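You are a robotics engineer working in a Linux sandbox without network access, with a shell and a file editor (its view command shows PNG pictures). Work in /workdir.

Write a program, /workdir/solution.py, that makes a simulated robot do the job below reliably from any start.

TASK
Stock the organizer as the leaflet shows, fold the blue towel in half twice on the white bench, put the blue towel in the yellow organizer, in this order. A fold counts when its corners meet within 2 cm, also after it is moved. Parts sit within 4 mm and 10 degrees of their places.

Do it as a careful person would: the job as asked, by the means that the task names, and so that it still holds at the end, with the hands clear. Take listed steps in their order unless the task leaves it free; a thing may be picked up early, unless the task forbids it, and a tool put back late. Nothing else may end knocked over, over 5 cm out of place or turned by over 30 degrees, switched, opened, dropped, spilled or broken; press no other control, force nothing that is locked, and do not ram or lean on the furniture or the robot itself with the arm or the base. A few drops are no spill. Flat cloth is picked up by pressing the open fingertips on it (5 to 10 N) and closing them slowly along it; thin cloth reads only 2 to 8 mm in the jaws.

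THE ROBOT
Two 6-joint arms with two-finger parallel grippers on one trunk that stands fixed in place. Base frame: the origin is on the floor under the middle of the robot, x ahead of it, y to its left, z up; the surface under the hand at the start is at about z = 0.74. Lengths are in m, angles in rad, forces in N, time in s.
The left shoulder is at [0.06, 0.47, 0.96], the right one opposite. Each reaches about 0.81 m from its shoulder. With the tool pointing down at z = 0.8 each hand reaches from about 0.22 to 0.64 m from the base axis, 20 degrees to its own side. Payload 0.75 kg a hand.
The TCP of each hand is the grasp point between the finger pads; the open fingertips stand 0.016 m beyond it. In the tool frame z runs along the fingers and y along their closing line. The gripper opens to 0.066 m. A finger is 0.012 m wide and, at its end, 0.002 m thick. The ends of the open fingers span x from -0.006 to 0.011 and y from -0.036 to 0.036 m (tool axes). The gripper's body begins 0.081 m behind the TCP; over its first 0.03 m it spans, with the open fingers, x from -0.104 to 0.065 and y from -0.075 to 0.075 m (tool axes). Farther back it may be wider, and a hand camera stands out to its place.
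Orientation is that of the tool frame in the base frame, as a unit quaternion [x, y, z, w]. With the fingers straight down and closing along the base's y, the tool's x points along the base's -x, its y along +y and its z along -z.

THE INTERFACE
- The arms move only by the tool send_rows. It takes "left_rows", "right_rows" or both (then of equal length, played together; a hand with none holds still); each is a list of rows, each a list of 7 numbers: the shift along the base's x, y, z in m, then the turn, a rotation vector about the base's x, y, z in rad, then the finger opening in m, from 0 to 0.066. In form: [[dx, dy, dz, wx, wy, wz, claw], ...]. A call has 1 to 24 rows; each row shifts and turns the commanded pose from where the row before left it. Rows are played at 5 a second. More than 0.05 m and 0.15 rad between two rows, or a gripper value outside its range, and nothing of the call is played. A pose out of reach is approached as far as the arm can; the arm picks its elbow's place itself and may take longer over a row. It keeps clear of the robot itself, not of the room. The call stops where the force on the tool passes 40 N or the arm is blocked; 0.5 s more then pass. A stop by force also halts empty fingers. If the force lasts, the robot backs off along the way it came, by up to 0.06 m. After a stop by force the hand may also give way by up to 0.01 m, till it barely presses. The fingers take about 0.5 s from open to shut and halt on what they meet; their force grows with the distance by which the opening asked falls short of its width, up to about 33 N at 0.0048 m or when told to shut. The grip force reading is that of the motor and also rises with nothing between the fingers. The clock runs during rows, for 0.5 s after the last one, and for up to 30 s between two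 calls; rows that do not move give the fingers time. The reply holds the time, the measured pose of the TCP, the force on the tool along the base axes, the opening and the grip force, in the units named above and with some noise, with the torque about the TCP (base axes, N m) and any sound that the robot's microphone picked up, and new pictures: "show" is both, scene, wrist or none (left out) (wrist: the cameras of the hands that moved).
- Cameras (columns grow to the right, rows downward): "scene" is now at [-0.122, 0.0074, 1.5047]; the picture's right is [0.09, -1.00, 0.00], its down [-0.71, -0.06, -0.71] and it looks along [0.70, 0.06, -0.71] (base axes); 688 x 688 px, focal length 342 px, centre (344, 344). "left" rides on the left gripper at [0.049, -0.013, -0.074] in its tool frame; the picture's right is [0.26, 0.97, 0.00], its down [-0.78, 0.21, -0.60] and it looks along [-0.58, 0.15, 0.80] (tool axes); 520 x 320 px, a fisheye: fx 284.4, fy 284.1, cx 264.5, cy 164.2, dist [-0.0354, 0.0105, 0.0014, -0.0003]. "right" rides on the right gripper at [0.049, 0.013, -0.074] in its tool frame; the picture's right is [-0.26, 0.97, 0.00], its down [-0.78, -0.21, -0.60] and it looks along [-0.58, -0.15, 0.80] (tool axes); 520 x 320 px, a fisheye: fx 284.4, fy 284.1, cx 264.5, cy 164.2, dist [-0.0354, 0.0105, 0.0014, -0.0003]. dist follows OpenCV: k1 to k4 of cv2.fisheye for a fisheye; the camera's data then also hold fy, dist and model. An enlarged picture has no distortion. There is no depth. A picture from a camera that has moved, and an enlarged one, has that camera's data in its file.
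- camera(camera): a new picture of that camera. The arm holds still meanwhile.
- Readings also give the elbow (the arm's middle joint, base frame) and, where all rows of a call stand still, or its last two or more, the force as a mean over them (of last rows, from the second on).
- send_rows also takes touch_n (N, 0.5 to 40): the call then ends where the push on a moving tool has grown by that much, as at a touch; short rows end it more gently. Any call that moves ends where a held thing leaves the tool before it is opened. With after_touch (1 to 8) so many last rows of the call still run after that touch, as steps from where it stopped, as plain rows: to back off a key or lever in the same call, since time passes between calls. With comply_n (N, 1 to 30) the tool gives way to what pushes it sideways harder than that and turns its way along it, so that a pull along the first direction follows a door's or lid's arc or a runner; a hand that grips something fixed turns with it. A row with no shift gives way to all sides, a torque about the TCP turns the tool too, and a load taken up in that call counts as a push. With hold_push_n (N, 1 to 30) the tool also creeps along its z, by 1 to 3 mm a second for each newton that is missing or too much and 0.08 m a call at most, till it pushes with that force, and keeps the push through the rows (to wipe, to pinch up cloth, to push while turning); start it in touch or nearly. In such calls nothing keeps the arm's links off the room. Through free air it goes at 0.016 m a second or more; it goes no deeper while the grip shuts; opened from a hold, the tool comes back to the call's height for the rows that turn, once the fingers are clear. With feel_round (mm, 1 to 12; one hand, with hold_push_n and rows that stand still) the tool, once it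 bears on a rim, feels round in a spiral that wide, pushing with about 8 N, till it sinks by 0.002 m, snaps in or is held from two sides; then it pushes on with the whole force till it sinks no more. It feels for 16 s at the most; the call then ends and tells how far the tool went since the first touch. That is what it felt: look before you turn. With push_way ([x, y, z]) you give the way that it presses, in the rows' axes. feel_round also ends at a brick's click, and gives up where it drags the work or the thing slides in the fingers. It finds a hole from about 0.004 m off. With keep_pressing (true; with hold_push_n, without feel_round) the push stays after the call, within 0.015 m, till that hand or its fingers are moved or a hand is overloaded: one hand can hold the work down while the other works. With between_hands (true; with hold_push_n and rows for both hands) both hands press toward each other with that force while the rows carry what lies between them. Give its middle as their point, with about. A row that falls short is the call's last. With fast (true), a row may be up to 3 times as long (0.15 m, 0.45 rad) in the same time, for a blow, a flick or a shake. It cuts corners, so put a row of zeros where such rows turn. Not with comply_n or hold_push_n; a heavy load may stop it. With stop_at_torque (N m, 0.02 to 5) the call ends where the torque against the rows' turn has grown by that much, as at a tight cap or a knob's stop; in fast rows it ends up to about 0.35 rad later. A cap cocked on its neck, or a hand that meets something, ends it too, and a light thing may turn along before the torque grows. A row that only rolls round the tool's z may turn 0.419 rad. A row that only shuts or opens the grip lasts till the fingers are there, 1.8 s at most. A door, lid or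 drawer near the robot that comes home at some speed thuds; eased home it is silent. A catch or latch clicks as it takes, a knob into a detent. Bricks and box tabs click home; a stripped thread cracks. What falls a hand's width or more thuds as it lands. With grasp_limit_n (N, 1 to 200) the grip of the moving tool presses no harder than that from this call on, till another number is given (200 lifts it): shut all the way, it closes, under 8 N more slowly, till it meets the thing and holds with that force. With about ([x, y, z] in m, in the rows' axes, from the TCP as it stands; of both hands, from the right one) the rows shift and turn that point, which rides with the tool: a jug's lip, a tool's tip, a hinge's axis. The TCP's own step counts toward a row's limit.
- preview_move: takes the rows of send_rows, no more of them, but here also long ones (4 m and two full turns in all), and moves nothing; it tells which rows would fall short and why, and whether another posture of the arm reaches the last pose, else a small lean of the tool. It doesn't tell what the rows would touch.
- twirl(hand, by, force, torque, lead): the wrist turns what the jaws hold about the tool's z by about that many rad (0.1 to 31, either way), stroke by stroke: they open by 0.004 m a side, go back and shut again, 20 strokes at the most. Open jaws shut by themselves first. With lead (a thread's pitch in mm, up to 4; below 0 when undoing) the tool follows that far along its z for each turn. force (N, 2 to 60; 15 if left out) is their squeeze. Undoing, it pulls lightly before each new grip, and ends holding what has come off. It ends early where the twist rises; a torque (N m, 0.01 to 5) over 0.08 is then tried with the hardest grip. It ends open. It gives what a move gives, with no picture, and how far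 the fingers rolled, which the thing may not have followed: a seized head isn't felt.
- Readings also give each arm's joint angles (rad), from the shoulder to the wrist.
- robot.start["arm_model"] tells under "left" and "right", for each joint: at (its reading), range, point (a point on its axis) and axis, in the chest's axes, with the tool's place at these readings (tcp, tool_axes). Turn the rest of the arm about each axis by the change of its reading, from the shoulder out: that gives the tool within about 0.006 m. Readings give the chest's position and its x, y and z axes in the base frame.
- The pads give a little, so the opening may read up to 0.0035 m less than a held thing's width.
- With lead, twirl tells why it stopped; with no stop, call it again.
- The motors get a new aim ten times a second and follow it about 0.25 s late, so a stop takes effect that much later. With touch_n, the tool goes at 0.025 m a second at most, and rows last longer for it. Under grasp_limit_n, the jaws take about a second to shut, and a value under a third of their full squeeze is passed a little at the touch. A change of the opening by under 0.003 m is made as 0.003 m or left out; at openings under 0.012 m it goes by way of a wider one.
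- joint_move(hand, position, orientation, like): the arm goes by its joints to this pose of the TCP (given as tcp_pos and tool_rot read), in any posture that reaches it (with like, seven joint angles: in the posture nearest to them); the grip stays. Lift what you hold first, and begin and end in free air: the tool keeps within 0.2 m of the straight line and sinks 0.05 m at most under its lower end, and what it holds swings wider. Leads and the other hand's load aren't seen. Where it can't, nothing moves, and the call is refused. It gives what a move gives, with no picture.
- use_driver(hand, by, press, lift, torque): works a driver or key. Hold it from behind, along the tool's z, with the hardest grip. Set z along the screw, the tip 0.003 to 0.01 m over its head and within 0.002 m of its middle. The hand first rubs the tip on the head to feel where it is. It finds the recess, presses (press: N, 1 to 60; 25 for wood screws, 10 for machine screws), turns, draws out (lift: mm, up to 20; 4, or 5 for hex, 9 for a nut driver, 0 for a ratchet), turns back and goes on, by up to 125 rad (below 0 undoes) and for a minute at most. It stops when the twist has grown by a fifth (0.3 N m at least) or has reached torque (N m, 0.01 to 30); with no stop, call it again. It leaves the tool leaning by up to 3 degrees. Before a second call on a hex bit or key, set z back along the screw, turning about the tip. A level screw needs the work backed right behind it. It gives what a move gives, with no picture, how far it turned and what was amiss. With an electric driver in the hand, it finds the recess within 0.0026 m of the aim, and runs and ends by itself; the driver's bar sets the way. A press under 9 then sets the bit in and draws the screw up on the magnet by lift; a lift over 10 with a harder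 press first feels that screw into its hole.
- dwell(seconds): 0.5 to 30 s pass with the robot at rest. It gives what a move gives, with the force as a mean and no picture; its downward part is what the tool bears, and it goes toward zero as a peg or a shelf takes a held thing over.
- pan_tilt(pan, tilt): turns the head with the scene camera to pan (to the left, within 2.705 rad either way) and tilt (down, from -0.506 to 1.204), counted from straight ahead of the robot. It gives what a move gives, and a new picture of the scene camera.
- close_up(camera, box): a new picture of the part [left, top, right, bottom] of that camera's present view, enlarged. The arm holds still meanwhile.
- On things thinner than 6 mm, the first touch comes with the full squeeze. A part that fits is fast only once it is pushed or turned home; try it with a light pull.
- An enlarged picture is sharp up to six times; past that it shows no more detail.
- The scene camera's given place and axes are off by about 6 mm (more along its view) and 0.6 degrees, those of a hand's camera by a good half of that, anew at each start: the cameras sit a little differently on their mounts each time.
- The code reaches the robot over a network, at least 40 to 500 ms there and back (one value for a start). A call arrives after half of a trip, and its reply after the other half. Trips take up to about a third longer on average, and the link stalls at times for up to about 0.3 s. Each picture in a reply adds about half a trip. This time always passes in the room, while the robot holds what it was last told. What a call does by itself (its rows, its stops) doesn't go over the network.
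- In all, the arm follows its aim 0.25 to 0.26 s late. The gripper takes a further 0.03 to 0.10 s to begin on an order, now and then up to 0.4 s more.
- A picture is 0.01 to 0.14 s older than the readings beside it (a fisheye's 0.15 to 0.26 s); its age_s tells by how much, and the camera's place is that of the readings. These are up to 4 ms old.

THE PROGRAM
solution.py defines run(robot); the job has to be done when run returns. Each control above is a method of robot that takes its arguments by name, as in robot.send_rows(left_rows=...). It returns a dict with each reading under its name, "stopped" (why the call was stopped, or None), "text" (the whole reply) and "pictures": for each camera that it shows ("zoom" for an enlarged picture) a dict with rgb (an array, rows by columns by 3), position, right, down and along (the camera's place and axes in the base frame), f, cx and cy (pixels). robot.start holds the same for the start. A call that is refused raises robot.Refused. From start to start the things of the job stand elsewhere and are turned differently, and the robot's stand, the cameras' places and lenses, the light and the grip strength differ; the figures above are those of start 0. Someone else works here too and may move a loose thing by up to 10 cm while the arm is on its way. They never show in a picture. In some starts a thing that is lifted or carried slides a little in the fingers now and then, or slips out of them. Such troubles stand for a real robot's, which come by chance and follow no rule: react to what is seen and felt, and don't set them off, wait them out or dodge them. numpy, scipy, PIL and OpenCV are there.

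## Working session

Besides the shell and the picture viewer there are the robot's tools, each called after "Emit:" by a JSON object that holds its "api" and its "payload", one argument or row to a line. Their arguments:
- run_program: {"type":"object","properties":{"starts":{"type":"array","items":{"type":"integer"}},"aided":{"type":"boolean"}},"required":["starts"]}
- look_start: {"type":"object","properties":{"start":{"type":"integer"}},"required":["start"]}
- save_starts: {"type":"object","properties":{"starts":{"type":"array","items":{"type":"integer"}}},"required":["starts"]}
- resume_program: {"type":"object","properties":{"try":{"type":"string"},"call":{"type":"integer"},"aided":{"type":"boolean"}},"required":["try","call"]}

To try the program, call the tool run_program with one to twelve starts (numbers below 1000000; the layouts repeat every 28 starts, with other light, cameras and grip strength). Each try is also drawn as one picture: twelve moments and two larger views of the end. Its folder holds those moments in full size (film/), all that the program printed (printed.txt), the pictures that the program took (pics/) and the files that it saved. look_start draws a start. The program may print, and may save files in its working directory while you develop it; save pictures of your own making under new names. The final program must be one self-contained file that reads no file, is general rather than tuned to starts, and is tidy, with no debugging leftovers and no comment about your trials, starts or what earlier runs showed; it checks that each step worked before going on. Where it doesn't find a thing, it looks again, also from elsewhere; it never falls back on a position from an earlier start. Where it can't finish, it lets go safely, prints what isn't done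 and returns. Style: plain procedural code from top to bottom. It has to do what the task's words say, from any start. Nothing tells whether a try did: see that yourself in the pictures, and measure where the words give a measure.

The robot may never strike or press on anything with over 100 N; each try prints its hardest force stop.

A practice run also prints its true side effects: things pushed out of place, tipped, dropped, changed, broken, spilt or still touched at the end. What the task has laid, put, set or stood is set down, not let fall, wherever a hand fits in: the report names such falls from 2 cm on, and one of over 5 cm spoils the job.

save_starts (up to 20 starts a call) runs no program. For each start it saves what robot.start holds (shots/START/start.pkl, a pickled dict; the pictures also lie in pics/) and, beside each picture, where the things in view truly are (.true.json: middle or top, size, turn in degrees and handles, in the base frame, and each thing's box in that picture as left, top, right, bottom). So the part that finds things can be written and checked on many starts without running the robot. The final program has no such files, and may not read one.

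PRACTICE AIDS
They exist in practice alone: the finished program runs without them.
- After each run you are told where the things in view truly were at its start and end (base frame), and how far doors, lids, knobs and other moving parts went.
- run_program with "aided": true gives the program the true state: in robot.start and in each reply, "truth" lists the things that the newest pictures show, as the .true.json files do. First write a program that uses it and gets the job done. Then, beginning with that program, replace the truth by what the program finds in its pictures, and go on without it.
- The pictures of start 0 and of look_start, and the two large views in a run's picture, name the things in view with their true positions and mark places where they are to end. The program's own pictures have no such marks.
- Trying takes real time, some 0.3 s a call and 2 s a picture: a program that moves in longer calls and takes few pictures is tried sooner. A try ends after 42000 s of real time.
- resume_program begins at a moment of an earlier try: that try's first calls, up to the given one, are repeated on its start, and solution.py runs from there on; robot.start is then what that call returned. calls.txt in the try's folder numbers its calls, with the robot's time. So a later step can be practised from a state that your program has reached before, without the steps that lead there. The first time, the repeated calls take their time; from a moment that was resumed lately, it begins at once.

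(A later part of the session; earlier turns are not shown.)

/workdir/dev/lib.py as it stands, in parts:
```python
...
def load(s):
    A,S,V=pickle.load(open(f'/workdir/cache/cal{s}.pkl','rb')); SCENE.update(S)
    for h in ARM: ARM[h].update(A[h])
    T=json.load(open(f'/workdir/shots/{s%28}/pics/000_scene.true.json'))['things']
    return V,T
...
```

```bash
cd /workdir; sed -n 292,456p dev/p5_towel.py
```

```text
            if pose is not None and twist < 2.6:
                options.append((effort(hand, pose) + abs(skew) + 0.1 * twist, yaw))
    return min(options, default=(0, None))[1]


def can_take(hand, corner, turn):
    free = room_at(corner['point']) > 0.01 and organizer_gap(corner['point']) > 0.035
    return ((free or beyond_tray(corner['point'] + 0.03 * corner['inward']) < -0.025)
            and any(grip_yaw(hand, corner, turn, across) is not None for across in (False, True)))


def nip(robot, hand, corner, turn):
    """Takes a corner by its tip, with one finger on the cloth and the other pressed on the bench just outside it."""
    corner, yaw = dict(corner), grip_yaw(hand, corner, turn)
    if yaw is None:
        return False
    side = np.sign(heading(yaw + np.pi / 2) @ corner['inward'])
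    for bite in (0.026, 0.03):
        middle = bite * corner['inward'] - (bite + 0.01) / 2 * side * heading(yaw + np.pi / 2)
        pose = level_tips(hand, at(corner['point'] + middle, CLOTH), yaw, most=0.56)
        grip = {'pose': pose, 'yaw': yaw, 'opening': bite + 0.01, 'drift': (0, 0)}
        seen = None if pose is None else corner_in(hover(robot, {hand: grip})[hand], corner)
        if seen is None:
            log('   nip: not seen', hand, pose is None)
            break
        log('   nip', hand, 'seen', mm(seen - corner['point']), 'effort %.2f' % effort(hand, pose), nearest_true(at(seen, CLOTH)))
        grip['pose'] = rolled((pose[0] + at(seen - corner['point'], 0), pose[1]), yaw, 0.05 * side)
        ARM[hand]['inner'] = side
        if close_on_cloth(robot, {hand: grip}, step=0.013):
            return True
        corner['point'] = seen
    return False


def pinch(robot, hand, corner, turn, inset=0.026, opening=OPEN):
    """Takes a corner with a finger on either side of it."""
    yaw = grip_yaw(hand, corner, turn, across=True)
    pose = None if yaw is None else level_tips(hand, at(corner['point'] + inset * corner['inward'], CLOTH), yaw)
    if pose is None:
        return False
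    log('   pinch', hand, 'effort %.2f' % effort(hand, pose), nearest_true(at(corner['point'], CLOTH)))
    grip, ARM[hand]['inner'] = {'pose': pose, 'yaw': yaw, 'opening': opening, 'drift': (0, 0)}, 0
    seen = corner_in(hover(robot, {hand: grip})[hand], corner)
    if seen is not None:
        grip['pose'] = pose[0] + at(seen - corner['point'], 0), pose[1]
    return close_on_cloth(robot, {hand: grip}, step=0.01)


def take_corner(robot, hand, corner, turn):
    if nip(robot, hand, corner, turn) or pinch(robot, hand, corner, turn) or pinch(robot, hand, corner, turn, 0.036):
        return True
    TOWEL['missed'].append(corner['point'])
    return False


def take_top_corner(robot, hand, corner, turn):
    """Takes only the uppermost layer at a corner, if it can."""
    return pinch(robot, hand, corner, turn, 0.03, 0.04) or take_corner(robot, hand, corner, turn)


def cloth_path(hand, points):
    """The poses that bring the holding fingertips to these points (x, y, z, yaw, lean, pitch), as far as they reach."""
    path = [tcp(hand)]
    for point in np.array(points):
        pose = reaching(hand, point[:3], *point[3:], tip=ARM[hand]['tip'])
        if pose is None: log('    OUT OF REACH', hand, point)  #dev
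        path.append(pose or path[-1])
    return path[1:]


def lead_cloth(robot, ways, step=0.03):
    """Leads the held cloth through each hand's points (x, y, z, yaw and maybe lean and pitch). Tells whether all of them still hold it."""
    starts = {hand: [*tips(hand), ARM[hand]['yaw'], ARM[hand]['lean'], ARM[hand]['pitch']] for hand in ways}
    ways = {hand: np.array([starts[hand]] + [[*point, *starts[hand][len(point):]] for point in way]) for hand, way in ways.items()}
    lengths = np.max([norm(np.diff(way, axis=0) * [1, 1, 1, 0.2, 0.2, 0.2]) for way in ways.values()], axis=0)
    along = np.r_[0, np.cumsum(lengths + 1e-6)]
    shares, paths = np.linspace(0, along[-1], int(along[-1] / step) + 2)[1:], {}
    for hand, way in ways.items():
        paths[hand] = cloth_path(hand, np.column_stack([np.interp(shares, along, column) for column in way.T]))
        ARM[hand]['yaw'], ARM[hand]['lean'], ARM[hand]['pitch'] = way[-1, 3:]
    follow_on(robot, paths)
    return all(map(holds_cloth, ways))


def smooth_out(robot, hands):
    """Sets the held corners down where they are and lets go, stroking those that are held by their tips outward."""
    for _ in range(2):
        if max(abs(tips(hand)[2] - CLOTH - 0.004) for hand in hands) > 0.003:
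            lead_cloth(robot, {hand: [[*tips(hand)[:2], CLOTH + 0.004, ARM[hand]['yaw']]] for hand in hands}, 0.012)
    send(robot, {hand: [ARM[hand]['read']] * 2 for hand in hands}, {hand: [0.012 if ARM[hand]['inner'] else 0.05] for hand in hands})
    ends = {hand: tips(hand)[:2] - 0.019 * ARM[hand]['inner'] * heading(ARM[hand]['yaw'] + np.pi / 2) for hand in hands if ARM[hand]['inner']}
    if ends:
        lead_cloth(robot, {hand: [[*end, CLOTH + z, ARM[hand]['yaw']] for z in (0.003, -0.003)] for hand, end in ends.items()}, 0.007)
    leave_cloth(robot, hands)


def shove(robot, point, end, turn, level=CLOTH):
    """Presses the open fingertips on the towel and slides and turns it with them. Tells whether a hand reaches."""
    shares = np.linspace(0, 1, int(max(norm(end - point) / 0.02, abs(turn) / 0.1)) + 2)

    def path(hand, yaw, shares):
        return [level_tips(hand, at(point + share * (end - point), level), yaw + share * turn) for share in shares]

    options = []
    for hand in ARM:
        for yaw in bearing((point + end) / 2 - SHOULDER[hand][:2]) - turn / 2 + np.linspace(-1.2, 1.2, 9):
            poses = path(hand, yaw, np.linspace(0, 1, 7))
            if all(pose is not None for pose in poses):
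                options.append((max(effort(hand, pose) for pose in poses), hand, yaw))
    if not options:
        return False
    _, hand, yaw = min(options)
    poses = [pose for pose in path(hand, yaw, shares) if pose is not None]
    grips = {hand: {'pose': (poses[0][0] + 0.002 * UP, poses[0][1]), 'yaw': yaw, 'opening': OPEN}}
    hover(robot, grips)
    press_down(robot, grips)
    lower = min(tips(hand)[2] - level - 0.002, 0.01) * UP
    follow(robot, {hand: [(position + lower, axes) for position, axes in poses[:1] + poses]}, hold_push_n=14, push_way=[0, 0, -1])
    log('   shoved', hand, mm(tcp(hand)[0] - poses[-1][0]), mm(turn_between(poses[-1][1], tcp(hand)[1])), ARM[hand]['force'])
    leave_cloth(robot, [hand])
    TOWEL['middle'] = end
    return True


def hands_gap(left, right):
    points = gripper_points(0.03)[::3]
    return cKDTree(left[0] + points @ left[1].T).query(right[0] + points @ right[1].T)[0].min()


def wheel(robot, middle, axis, half, place, turn):
    """Presses a hand on each end of the towel, so far from its middle along the heading axis,
    and slides and turns it with both, keeping it taut. Tells whether they reach."""
    def path(hand, yaw, count):
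        return [reaching(hand, at(middle + share * (place - middle) + SIDE[hand] * (half + min(0.03 * share, 0.007)) * heading(axis + share * turn),
                                  CLOTH), yaw + share * turn, most=0.9) for share in np.linspace(0, 1, count)]

    options = {hand: [(yaw, path(hand, yaw, 6)) for yaw in axis + np.arange(-4, 4) * np.pi / 4] for hand in ARM}
    options = {hand: [(yaw, poses) for yaw, poses in found if None not in poses and abs(yaw_of(hand, poses[-1]) - yaw_of(hand, poses[0]) - turn) < 1]
               for hand, found in options.items()}
    choices = [(min(min(map(hands_gap, left, right)), 0.06) - 0.01 * max(effort('left', pose) for pose in left)
                - 0.01 * max(effort('right', pose) for pose in right) - 0.002 * (abs(yaw_of('left', left[0])) + abs(yaw_of('right', right[0]) - 1)), a, b)
               for a, left in options['left'] for b, right in options['right'] if min(map(hands_gap, left, right)) > 0.025]
    if not choices:
        return False
    yaws = dict(zip(ARM, max(choices)[1:]))
    paths = {hand: path(hand, yaw, int(max(norm(place - middle) / 0.02, abs(turn) / 0.1)) + 4) for hand, yaw in yaws.items()}
    log('   wheel', max(choices), axis, turn)
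    grips = {hand: {'pose': (poses[0][0] + 0.002 * UP, poses[0][1]), 'yaw': yaws[hand], 'opening': 0} for hand, poses in paths.items()}
    hover(robot, grips, None)
    press_down(robot, grips)
    follow(robot, {hand: [(position + min(tips(hand)[2] - CLOTH - 0.002, 0.01) * UP, axes) for position, axes in poses[:1] * 2 + poses]
                   for hand, poses in paths.items()}, hold_push_n=8, push_way=[0, 0, -1])
    log('   wheeled', *[(mm(tcp(hand)[0] - paths[hand][-1][0]), ARM[hand]['force']) for hand in ARM])
    leave_cloth(robot, list(ARM))
    TOWEL['middle'] = place
    return True


# ---------------------------------------------------------------- pulling the towel open

def room_at(points):
    """How far points are inside the free part of the bench."""
    return np.min([bench_margin(points), organizer_gap(points), leaflet_gap(points)], axis=0)
```

```bash
cd /workdir; cat dev/x_towel.py dev/x_resume.py dev/x_dev.py; cat dev/p4_slide.py
```

```text
def mm(v, d=0): return ((np.asarray(v) * 1e3).round(d) if d else (np.asarray(v) * 1e3).round().astype(int)).ravel().tolist()
OFFS = []
def tc(): return corners() + (at(np.median(OFFS, 0), 0) if OFFS else 0)
def learn_offset(outline):
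    C = outline_corners(outline)
    for p in corners():
        c = min(C, key=lambda c: norm(c['point'] - p[:2]))
        if p[2] < 0.7425 and abs(c['angle'] - 1.57) < 0.3 and norm(c['point'] - p[:2]) < 0.018: OFFS.append(c['point'] - 0.001 * c['inward'] - p[:2])
def nearest_true(p):
    if 'blue towel' not in TRUTH: return ''
    k = np.argmin(norm(tc() - p)); return 'c%d%s' % (k, str(mm(tc()[k] - p)).replace(' ', ''))
def true_gaps():
    if 'blue towel' not in TRUTH: return ''
    T = tc(); return ' '.join('%d-%d%s' % (j, i, str(mm(T[j] - T[i])).replace(' ', '')) for i in range(4) for j in range(4) if (T[i][2], i) < (T[j][2], j) and norm(T[i] - T[j]) < 0.07)
def snap(tag,arrows=(),mid=(0.52,0.2),half=0.33):
    cam=TOWEL['camera']; g=level_grid(mid,half,0.001,0.743); im=sample(cam,g)[::-1,::-1,::-1].copy()
    px=lambda q:(int((mid[1]+half-q[1])*1e3),int((mid[0]+half-q[0])*1e3)); T=TRUTH.get('blue towel')
    for k,p in enumerate(tc() if T else []):
        u=px(on_level(cam['pos'],unit(p-cam['pos']),0.743))
        cv2.circle(im,u,3,(0,0,255),1); cv2.putText(im,'%d:%d'%(k,round((p[2]-0.74)*1e3)),(u[0]+5,u[1]),0,0.7,(0,0,255),2)
    for a,b in arrows: cv2.arrowedLine(im,px(a),px(b),(0,160,0),2,tipLength=0.08)
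    cv2.putText(im,'s%d.%d %s'%(start_no(),SHOT[0],tag),(5,36),0,1.2,(0,100,0),3)
    cv2.imwrite('top%02d.png'%SHOT[0],im); dump(cam,tag,'top%02d.pkl'%SHOT[0]); SHOT[0]+=1
    log('TOP',SHOT[0]-1,tag,T and T['lies_open'],T and mm(tc()))
def dump(cam,tag,fn=None,**more):
    if fn is None: fn='w%03d_%s.pkl'%(KEPT[0],tag); KEPT[0]+=1
    T=TRUTH.get('blue towel')
    pickle.dump(dict(more,arm={h:{k:v for k,v in ARM[h].items() if k in ('tip','yaw','lean','pitch','inner','grip','slack')} for h in ARM},cam=cam,tag=tag,truth=T,tc=T and tc(),top={k:v for k,v in TOP.items() if k not in ("towel","heights")},org=dict(ORGANIZER),leaf=dict(LEAFLET),pose={h:tcp(h) for h in ARM},tips={h:tips(h) for h in ARM if 'tip' in ARM[h]}),open(fn,'wb'))
def wide(robot, tag, z=0.9):
    cam = scene_zoom(robot, at(fold_corner() + [0.07, 0.16], z), 0.25); dump(cam, tag); log('  ', tag, mm(tc()) if 'blue towel' in TRUTH else '', [ARM[h]['width'] for h in ARM], true_gaps())

def resumed(robot, dumpfile):
    note(robot.start); note(robot.dwell(seconds=0.5))
    A,S,V=pickle.load(open('/workdir/cache/cal%d.pkl'%start_no(),'rb')); SCENE.update(S)
    for h in ARM: ARM[h]['error']=A[h]['error']; ARM[h]['fingers']=A[h]['fingers']; ARM[h]['grip']=min(ARM[h]['width'],OPEN)
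    SCENE['picture']=note(robot.camera(camera='scene'))['pictures']['scene']
    D=pickle.load(open('/workdir/runs/'+dumpfile,'rb')); TOP.update(D['top']); ORGANIZER.update(D['org']); LEAFLET.update(D['leaf'])
    WHITE.update(scene=white_of(SCENE['bench']), left=white_of(V['left']), right=white_of(V['right']))
    OFFS.append((D['tc'][0]-np.array(D['truth']['own_corners'])[0])[:2]); TOWEL['middle']=D['tc'].mean(0)[:2]
def peek(robot, tag, hands=(), half=0.2, at_=None):
    p = np.mean([tcp(h)[0] for h in hands], 0) - [0, 0, 0.03] if at_ is None else at_
    dump(scene_zoom(robot, p, half), tag + '_s')
    for h in hands: dump(hand_view(robot, h), tag + '_' + h[0])
    log('  ', tag, mm(tc()) if 'blue towel' in TRUTH else '', [ARM[h]['width'] for h in hands], true_gaps())
def tell(robot, corner, tag, hands):
    def rel(p): return str(mm((p[:2] - corner[:2]) @ rot_z(corner[2])[:2, :2]) + mm(p[2] - BENCH)).replace(' ', '')
    dump(scene_zoom(robot, on_organizer((-0.06, -0.07), CLOTH + 0.02, corner), 0.17), tag + '_s')
    for h in hands: dump(hand_view(robot, h), tag + '_' + h[0])
    log('      ' + tag, *[rel(tips(h)) for h in ARM if 'tip' in ARM[h]], '|', *[rel(p) for p in (tc() if 'blue towel' in TRUTH else [])])
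def spread4():
    if 'blue towel' not in TRUTH: return ''
    T = tc(); return 'MAX %d' % (1e3 * norm(T[:, None] - T).max())
def from_above(robot, outline, tag, hand='left'):
    middle = at(box_of(outline)[0], CLOTH); yaw = bearing(middle - SHOULDER[hand]); axes = tool(yaw, -0.3)
    mount = ARM[hand]['camera']; position = middle + [0, 0, 0.27] - 0.08 * at(heading(yaw), 0) - axes @ mount['pos']
    while not reaches(hand, position, axes) and position[0] > 0.2:
        position = position - 0.01 * at(heading(yaw), 0); axes = rot(-0.035 * at(heading(yaw + np.pi / 2), 0)) @ axes
    move(robot, hand, position, axes, 0.048, grip=OPEN); dump(hand_view(robot, hand), tag + '_above')
def look_away(robot): robot.pan_tilt(pan=0.0, tilt=-0.5)
def corner_dumps(robot, tag):
    if 'blue towel' not in TRUTH: return
    T = tc(); done = []
    for p in T[np.argsort(T[:, 2])]:
        if any(norm(p - q) < 0.1 for q in done): continue
        done.append(p); dump(scene_zoom(robot, at(p[:2] + 0.02 * unit(TOWEL['middle'] - p[:2]), CLOTH), 0.065), tag)
def pair_gap():
    T = tc(); D = norm(T[:, None] - T) + np.eye(4); return D.min(1).max()
def inspect(robot, point, inward, tag, hands, side=False):
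    for hand in hands:
        mount = ARM[hand]['camera']; P = at(point + 0.012 * heading(inward), CLOTH + 0.004); out = bearing(P - SHOULDER[hand]); opts = []
        for yaw in out + np.arange(-2.2, 2.21, 0.2):
            for lean in np.arange(-0.3, 0.71, 0.1):
                axes = tool(yaw, lean); pos = P - axes @ (mount['pos'] + 0.155 * rays(mount, np.array([264., 85])))
                if reaches(hand, pos, axes, 0.57) and pos[2] > BENCH + 0.06: opts.append((0.3 * abs(wrap(yaw - inward)) + abs(lean + 0.1), pos, axes))
        if not opts: continue
        _, pos, axes = min(opts, key=lambda o: o[0])
        move_through(robot, hand, [(at(pos, 0.9), axes), (pos, axes)], 0.048, grip=OPEN); dump(hand_view(robot, hand), tag + '_top')
        for k, (yaw, lean) in enumerate(((inward + 0.5, 0.85), (inward, 0.5)) if side else ()):
            axes = tool(yaw, lean); pos = at(point - 0.03 * heading(yaw), BENCH + 0.04)
            if reaches(hand, pos, axes): move(robot, hand, pos, axes, 0.048); dump(hand_view(robot, hand), tag + '_low%d' % k)
            else: log('   no low view', k)
        return

import pickle, os, time, json
LOG=[]; TRUTH={}
_note=note
def note(reply):
    if reply.get('truth'):
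        for t in reply['truth']:
            if 'nipple' not in t['name'] and 'centre' in t: TRUTH[t['name']]=t
        TRUTH['all']=reply['truth']
    if 'time' in reply: TRUTH['time']=reply['time']
    return _note(reply)
def log(*a):
    with open('log.txt','a') as f: print('%.0f'%TRUTH.get('time',0),*a,file=f)
np.set_printoptions(precision=4,suppress=True,linewidth=200)
def start_no(): return int(os.getcwd().split('start')[-1].split('_')[0])
def cached_calibrate(robot):
    note(robot.start); fn='/workdir/cache/cal%d.pkl'%start_no()
    if os.path.exists(fn):
        follow(robot, {hand: line(hand, tcp(hand), parked(hand), 0.045) for hand in ARM})
        pic = note(robot.pan_tilt(pan=0.08, tilt=0.85))['pictures']['scene']
        A,S,V=pickle.load(open(fn,'rb')); SCENE.update(S); SCENE['picture']=pic
        for h in ARM: ARM[h]['error']=A[h]['error']; ARM[h]['fingers']=A[h]['fingers']
        return V
    t0=time.time(); V=calibrate(robot); log('cal',time.time()-t0,[len(V[h]) for h in V],SCENE['error'],[ARM[h]['error'] for h in ARM])
    pickle.dump((ARM,SCENE,V),open(fn,'wb')); pickle.dump(TRUTH,open(fn.replace('cal','truth'),'wb'))
    follow(robot, {hand: line(hand, tcp(hand), (tcp(hand)[0]+[0,0,0.1],tool(0)), 0.045) for hand in ARM})
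    follow(robot, {hand: line(hand, tcp(hand), parked(hand), 0.045) for hand in ARM})
    return V
def corners(): return np.array(TRUTH['blue towel']['own_corners'])

_send=send
def send(robot,commands,grips,**o):
    t0=TRUTH.get('time',0); r=_send(robot,commands,grips,**o); n=len(next(iter(commands.values())))
    if n<5 and r['time']-t0>5.5 and not o.get('hold_push_n') and not o.get('touch_n'): log('  SLOW %.1f'%(r['time']-t0),r['text'][:260].replace('\n',' | '))
    if r['stopped']: log('  STOP',r['stopped'][11:82],r['left_wrist_force'],r['right_wrist_force'])
    return r
SHOT=[0]
def truth_box():
    o=TRUTH['yellow organizer']; a=np.radians(o['yaw']+90)
    return {'middle':np.array(o['centre'][:2]),'yaw':a}
KEPT=[0]
def keep(tag,hand,view,nipple,held=None):
    cam={k:v for k,v in view.items() if k not in('colour','classes')}
    pickle.dump(dict(tag=tag,hand=hand,cam=cam,mount=ARM[hand]['camera']|{'rgb':None},pose=tcp(hand),width=ARM[hand]['width'],k=NIPPLES.index(nipple) if False else [n is nipple for n in NIPPLES].index(True),held=held,nipples=[dict(n) for n in NIPPLES],org=ORGANIZER['pose'],white=dict(WHITE),truth=TRUTH.get('all')),open('k%03d_%s.pkl'%(KEPT[0],tag),'wb')); KEPT[0]+=1
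def log_truth():
    out=[]
    for n in NIPPLES:
        T=[t for t in TRUTH.get('all',[]) if t['name'].startswith(n['kind']) and abs(t['size'][2]-n['length'])<0.003]
        out.append(n['state'][:2]+(':%d/%d'%(1e3*norm(np.array(T[0]['centre'])-n['middle']),T[0]['tilt']) if T and n['middle'] is not None else ''))
    log('TRUTH',*out)
def begin(robot):
    V = cached_calibrate(robot)
    for h in ARM: ARM[h]['camera'] = mounted(hand_view(robot, h), tcp(h))
    WHITE.update(scene=white_of(SCENE['bench']), left=white_of(V['left']), right=white_of(V['right']))
    find_bench([read_view(c, 'scene') for c in SCENE['bench']])
    H = cv2.dilate(ARM['right']['fingers'].astype(np.uint8), np.ones((5, 5)))
    return [read_view(c, 'right', H) for c in V['right']]
def keep_views(views):
    pickle.dump(dict(views=[{k:v for k,v in w.items() if k not in('colour','classes')}|{'seen':w['colour'][...,3]>0.5} for w in views],nipples=[dict(n) for n in NIPPLES],org=ORGANIZER['pose'],white=dict(WHITE),top=dict(TOP),truth=TRUTH.get('all')),open('s%03d.pkl'%KEPT[0],'wb'))
def experiment(robot): pass
LIMIT=[1e9]
_follow=follow
def follow(robot,paths,grip=None,**o):
    if TRUTH.get('time',0)>LIMIT[0]: LIMIT[0]=1e9; raise GiveUp('time limit')
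    return _follow(robot,paths,grip,**o)


# ---------------------------------------------------------------- making room on the bench

ASIDE = {'left': (np.array([0.3, 0.6, 0.93]), tool(0.3)), 'right': (np.array([0.27, -0.47, 0.97]), tool(0.3))}
EASY_REACH = 0.56            # a more stretched arm reads its own friction as a high force
SPIN = 0.028                 # pushed this far (m) beside its centre of mass, the organizer turns by 1 rad per m


def cross(a, b):
    return a[..., 0] * b[..., 1] - a[..., 1] * b[..., 0]


def low_tip(axes):
    """The lowest point of the fingertips, in the tool's axes."""
    return np.stack(np.broadcast_arrays(0.002 + 0.006 * np.clip(-axes[..., 2, 0] / 0.1, -1, 1), 0, TIP), -1)


def strain(hand, positions, axes):
    return np.maximum(norm(positions - HAND * axes[..., 2] - SHOULDER[hand]) - EASY_REACH, 0)


def stand_aside(robot):
    """Takes the empty hands out of the scene camera's view of the bench's middle."""
    for _ in range(2):
        paths = {}
        for hand in ARM:
            position, axes = tcp(hand)
            if norm(position - ASIDE[hand][0]) > 0.04 and 'tip' not in ARM[hand]:
                clear = position + max(0.92 - position[2], 0) * (UP - 0.5 * axes[:, 2] * [1, 1, 0]), axes
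                paths[hand] = line(hand, (position, axes), clear, 0.048) + line(hand, clear, ASIDE[hand], 0.048)
        if paths:
            follow(robot, paths)


def leaflet_gap(points):
    behind, aside = np.moveaxis((points[..., :2] - LEAFLET['pose'][:2]) @ rot_z(LEAFLET['pose'][2])[:2, :2], -1, 0)
    return np.maximum(-behind, np.abs(aside) - 0.21)


def organizer_corners(poses=None):
    return on_organizer(HALF_ORGANIZER * [[1, 1], [-1, -1], [1, -1], [-1, 1]], BENCH, poses)[..., :2]


def organizer_weight():
    """The organizer's centre of mass, in its own axes."""
    seated = in_state('seated')
    masses = np.array([0.5] + [140 * nipple['radius'] * nipple['length'] for nipple in seated])
    return masses @ ([(-0.035, 0)] + [nipple['place'] for nipple in seated]) / masses.sum()


def possible_pushes():
    """Pushes with the open fingertips on each side of the organizer. Yields their poses and the organizer's along them."""
    weight, gone = organizer_weight(), np.arange(0, 0.42, 0.003)
    for side in np.arange(4) * np.pi / 2:
        normal, across = heading(side), heading(side + np.pi / 2)
        half = HALF_ORGANIZER @ np.abs(across) - 0.042
        for place in np.r_[np.linspace(-half, half, 9), weight @ across + np.array([-0.012, 0, 0.012])]:
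            yaws = ORGANIZER['pose'][2] + gone * (weight @ across - place) / SPIN
            centres = on_organizer(weight, 0)[:2] + 0.003 * (np.cumsum(heading(yaws + side), 1).T - heading(yaws[0] + side))
            poses = np.column_stack([centres - rot_z(yaws)[:, :2, :2] @ weight, yaws])
            touches = on_organizer(place * across - HALF_ORGANIZER * normal, BENCH + 0.006, poses)
            steps = np.unique(np.searchsorted(np.cumsum(norm(np.diff(touches, axis=0))), np.arange(0, 0.4, 0.014))[:-1])
            for lean in (0.5, 0.8):
                axes = tool(yaws[steps] + side, lean)
                yield touches[steps] - np.einsum('nij,nj->ni', axes, low_tip(axes)), axes, poses[steps]


def best_push(cost):
    """The hand and the path of the push that lowers a cost of the organizer's pose the most, or None."""
    corners, heights = organizer_corners(), widened(height_map(), 0.004)
    room = min(leaflet_gap(corners).min() - 0.005, 0.015), min(bench_margin(corners).min() - 0.003, -0.03)
    best = (cost(ORGANIZER['pose'][None])[0] - 0.012, None)
    for positions, axes, poses in possible_pushes():
        corners, start = organizer_corners(poses), positions[0] - 0.022 * unit(axes[0, :, 2] * [1, 1, 0])
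        doubt = 0.025 * np.abs(poses[:, 2] - poses[0, 2])
        free = (leaflet_gap(corners).min(1) > room[0] + doubt) & (bench_margin(corners).min(1) > room[1] + doubt)
        crowded = max(sunk(heights, gripper_points(OPEN), start, axes[0]), 0)
        for hand in ARM:
            fine = np.cumprod(free & reaches(hand, positions, axes) & reaches(hand, start, axes[0])) > 0
            costs = cost(poses) + doubt + 0.3 * (strain(hand, positions, axes) + crowded) + 10 * ~fine
            if costs.min() < best[0] and leaflet_gap(start - 0.15 * axes[0, :, 2]) > 0.06:
                best = (costs.min(), (hand, [(start, axes[0])] + list(zip(positions, axes))[:np.argmin(costs) + 1], poses[np.argmin(costs)]))
    return best[1]


def find_organizer_again(robot, near):
    stand_aside(robot)
    for half in (0.3, 0.45):
        pose = find_organizer(scene_look(robot, near, half))
        if pose is not None:
            return place_organizer(pose)
    raise GiveUp('the organizer is not to be seen')


def slide_organizer(robot, cost, enough, tries):
    """Pushes the organizer till the cost of its pose is low enough. Returns the poses that it was pushed from."""
    left_behind = []
    for _ in range(tries):
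        push = best_push(cost) if cost(ORGANIZER['pose'][None])[0] > enough else None
        if push is None:
            break
        hand, path, expected = push
        if travel(robot, hand, path[0], height_map(), grip=OPEN):
            left_behind.append(ORGANIZER['pose'])
            follow(robot, {hand: path[1:]})
            log('  pushed', hand, mm(tcp(hand)[0] - path[0][0]), mm(tcp(hand)[0] - path[-1][0]), ARM[hand]['force'])
            position, axes = tcp(hand)
            move(robot, hand, position - 0.025 * axes[:, 2], axes)
        before = ORGANIZER['pose']  #dev
        find_organizer_again(robot, (ORGANIZER['pose'][:2] + expected[:2]) / 2)
        log('  slid', mm(ORGANIZER['pose'] - before), 'of', mm(expected - before), 'now', ORGANIZER['pose'], 'left', mm(organizer_corners()[:, 1].max()))
    return left_behind


def make_room(robot):
    """Slides the organizer to the right, so that both hands reach the free part of the bench. Returns the way back."""
    def cost(poses):
        in_the_way = np.maximum(organizer_corners(poses)[..., 1].max(1) + 0.09, 0)
        too_far = np.maximum(poses[:, 0] + TRAY[0] * np.cos(poses[:, 2]) - 0.57, 0)
        return in_the_way * (1 + np.abs(wrap(4 * poses[:, 2])) / 3) + 0.5 * too_far

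    return slide_organizer(robot, cost, 0.05, 5)[::-1]


def slide_back(robot, way_back):
    """Slides the organizer back through these poses. Tells whether it ends near the last."""
    for goal in way_back:
        def cost(poses):
            return norm(poses[:, :2] - goal[:2]) + 0.12 * np.abs(wrap(poses[:, 2] - goal[2]))

        slide_organizer(robot, cost, 0.03, 4 if goal is way_back[-1] else 1)
    return not way_back or cost(ORGANIZER['pose'][None])[0] < 0.05
```

```bash
cd /workdir; grep -n "def find_bench" -A32 dev/p2_see.py | head -60; sed -n 255,292p dev/p5_towel.py | tail -8; python3 - <<'E'
import pickle,glob,numpy as np
for s in (0,1,2,3,4,6,7,8,9,13,21,23):
    D=pickle.load(open('/workdir/runs/082_start%d/top00.pkl'%s,'rb')); print(s,D['top']['edges'].round(3),D['top']['inward'][0].round(3),D['org']['pose'].round(2),D['leaf']['pose'].round(2))
E
```

```text
119:def find_bench(views):
120-    """Finds the near, left and right edges of the bench's top, each as a point and the way inward from it."""
121-    grid = level_grid((0.55, 0.1), 0.9, 0.004)[115:-170]
122-    pale = np.max([sample(view, grid, view['classes'])[..., 0] for view in views], axis=0) > 0.5
123-    _, labels, stats, _ = cv2.connectedComponentsWithStats(cv2.morphologyEx(pale.astype(np.uint8), cv2.MORPH_OPEN, np.ones((5, 5))))
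124-    points = grid[np.isin(labels, 1 + np.flatnonzero(stats[1:, 4] > 2000)), :2]
125-    yaw = min(np.radians(np.arange(-10, 10.1, 0.25)),
126-              key=lambda yaw: np.mean(points @ heading(yaw)) - np.percentile(points @ heading(yaw), 0.3))
127-    TOP['inward'] = np.array([heading(yaw), heading(yaw + np.pi / 2), heading(yaw - np.pi / 2)])
128-    TOP['edges'] = np.percentile(points @ TOP['inward'].T, 0.1, axis=0)
129-
130-
131-def bench_margin(points):
132-    return (points[..., :2] @ TOP['inward'].T - TOP['edges']).min(-1)
133-
134-
135-def organizer_pattern(local):
136-    holes = np.min([norm(local - nipple['place']) - nipple['hole'] for nipple in NIPPLES], axis=0)
137-    outside = (np.abs(local) - HALF_ORGANIZER).max(-1)
138-    return np.select([holes < 0, outside < 0, outside < 0.024], [-3.0, 1.0, -1.5], 0.0).astype(np.float32)
139-
140-
141-def organizer_likeness(view, points):
142-    classes, colour = sample(view, points, view['classes']), sample(view, points, view['colour'])
143-    return classes[..., 1] * (2 * ramp(colour[..., 0], 0.75, 0.95) - 1) - classes[..., 0]
144-
145-
146-def fit_holes(view, pose, turn):
147-    """Lays the holes' rims on their edges in a picture. Returns the organizer's pose and the rims' contrast."""
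148-    ways = heading(np.linspace(0, 2 * np.pi, 24, endpoint=False)).T
149-    rims = np.vstack([nipple['place'] + nipple['hole'] * ways for nipple in NIPPLES])
150-    outward = on_organizer(0.0008 * np.tile(ways, (len(NIPPLES), 1)), 0, (0, 0, pose[2]))
151-
    point, options = at(corner['point'] + (0.024 if across else 0.008) * corner['inward'], CLOTH), []
    outward = bearing(point - SHOULDER[hand])
    for skew in (0, 0.25, -0.25) + (0.5, -0.5) * across:
        for half in (0, np.pi):
            yaw = outward + wrap(bearing(corner['inward']) + np.pi / 2 * (not across) + skew + half - outward)
            pose = level_tips(hand, point, yaw, most=0.8 if across else 0.5)
            twist = max(abs(yaw - outward), abs(yaw + turn - outward))
            if pose is not None and twist < 2.6:
0 [ 0.252 -0.426 -0.867] [ 1.    -0.017] [ 0.51 -0.24  0.15] [ 0.75 -0.06 -0.01]
1 [ 0.241 -0.528 -0.763] [ 1.    -0.013] [ 0.45 -0.23  0.1 ] [ 0.68 -0.18 -0.15]
2 [ 0.242 -0.628 -0.66 ] [1. 0.] [ 0.49 -0.22  0.06] [ 0.7  -0.12 -0.02]
3 [ 0.254 -0.533 -0.762] [ 1.    -0.004] [ 0.45 -0.22  0.  ] [ 0.7  -0.14 -0.15]
4 [ 0.243 -0.629 -0.663] [ 1.    -0.004] [ 0.47 -0.21  0.04] [ 0.7  -0.16 -0.09]
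6 [ 0.342 -0.528 -0.768] [1. 0.] [ 0.57 -0.21  1.76] [ 0.79 -0.2  -0.24]
7 [ 0.29  -0.484 -0.812] [1. 0.] [ 0.57 -0.19  0.16] [ 0.76 -0.13  0.03]
8 [ 0.246 -0.428 -0.866] [ 1.    -0.009] [ 0.47 -0.22  0.01] [ 0.69  0.02 -0.03]
9 [ 0.342 -0.528 -0.764] [1. 0.] [ 0.52 -0.29  1.89] [ 0.79 -0.12  0.  ]
13 [ 0.348 -0.531 -0.762] [ 1.    -0.009] [ 0.59 -0.26  0.33] [ 0.8  -0.2   0.06]
21 [ 0.343 -0.43  -0.867] [ 1.    -0.004] [ 0.6  -0.27  0.46] [ 0.76 -0.05  0.  ]
23 [ 0.25  -0.632 -0.66 ] [1. 0.] [ 0.5  -0.26  1.67] [ 0.72 -0.14 -0.03]
```

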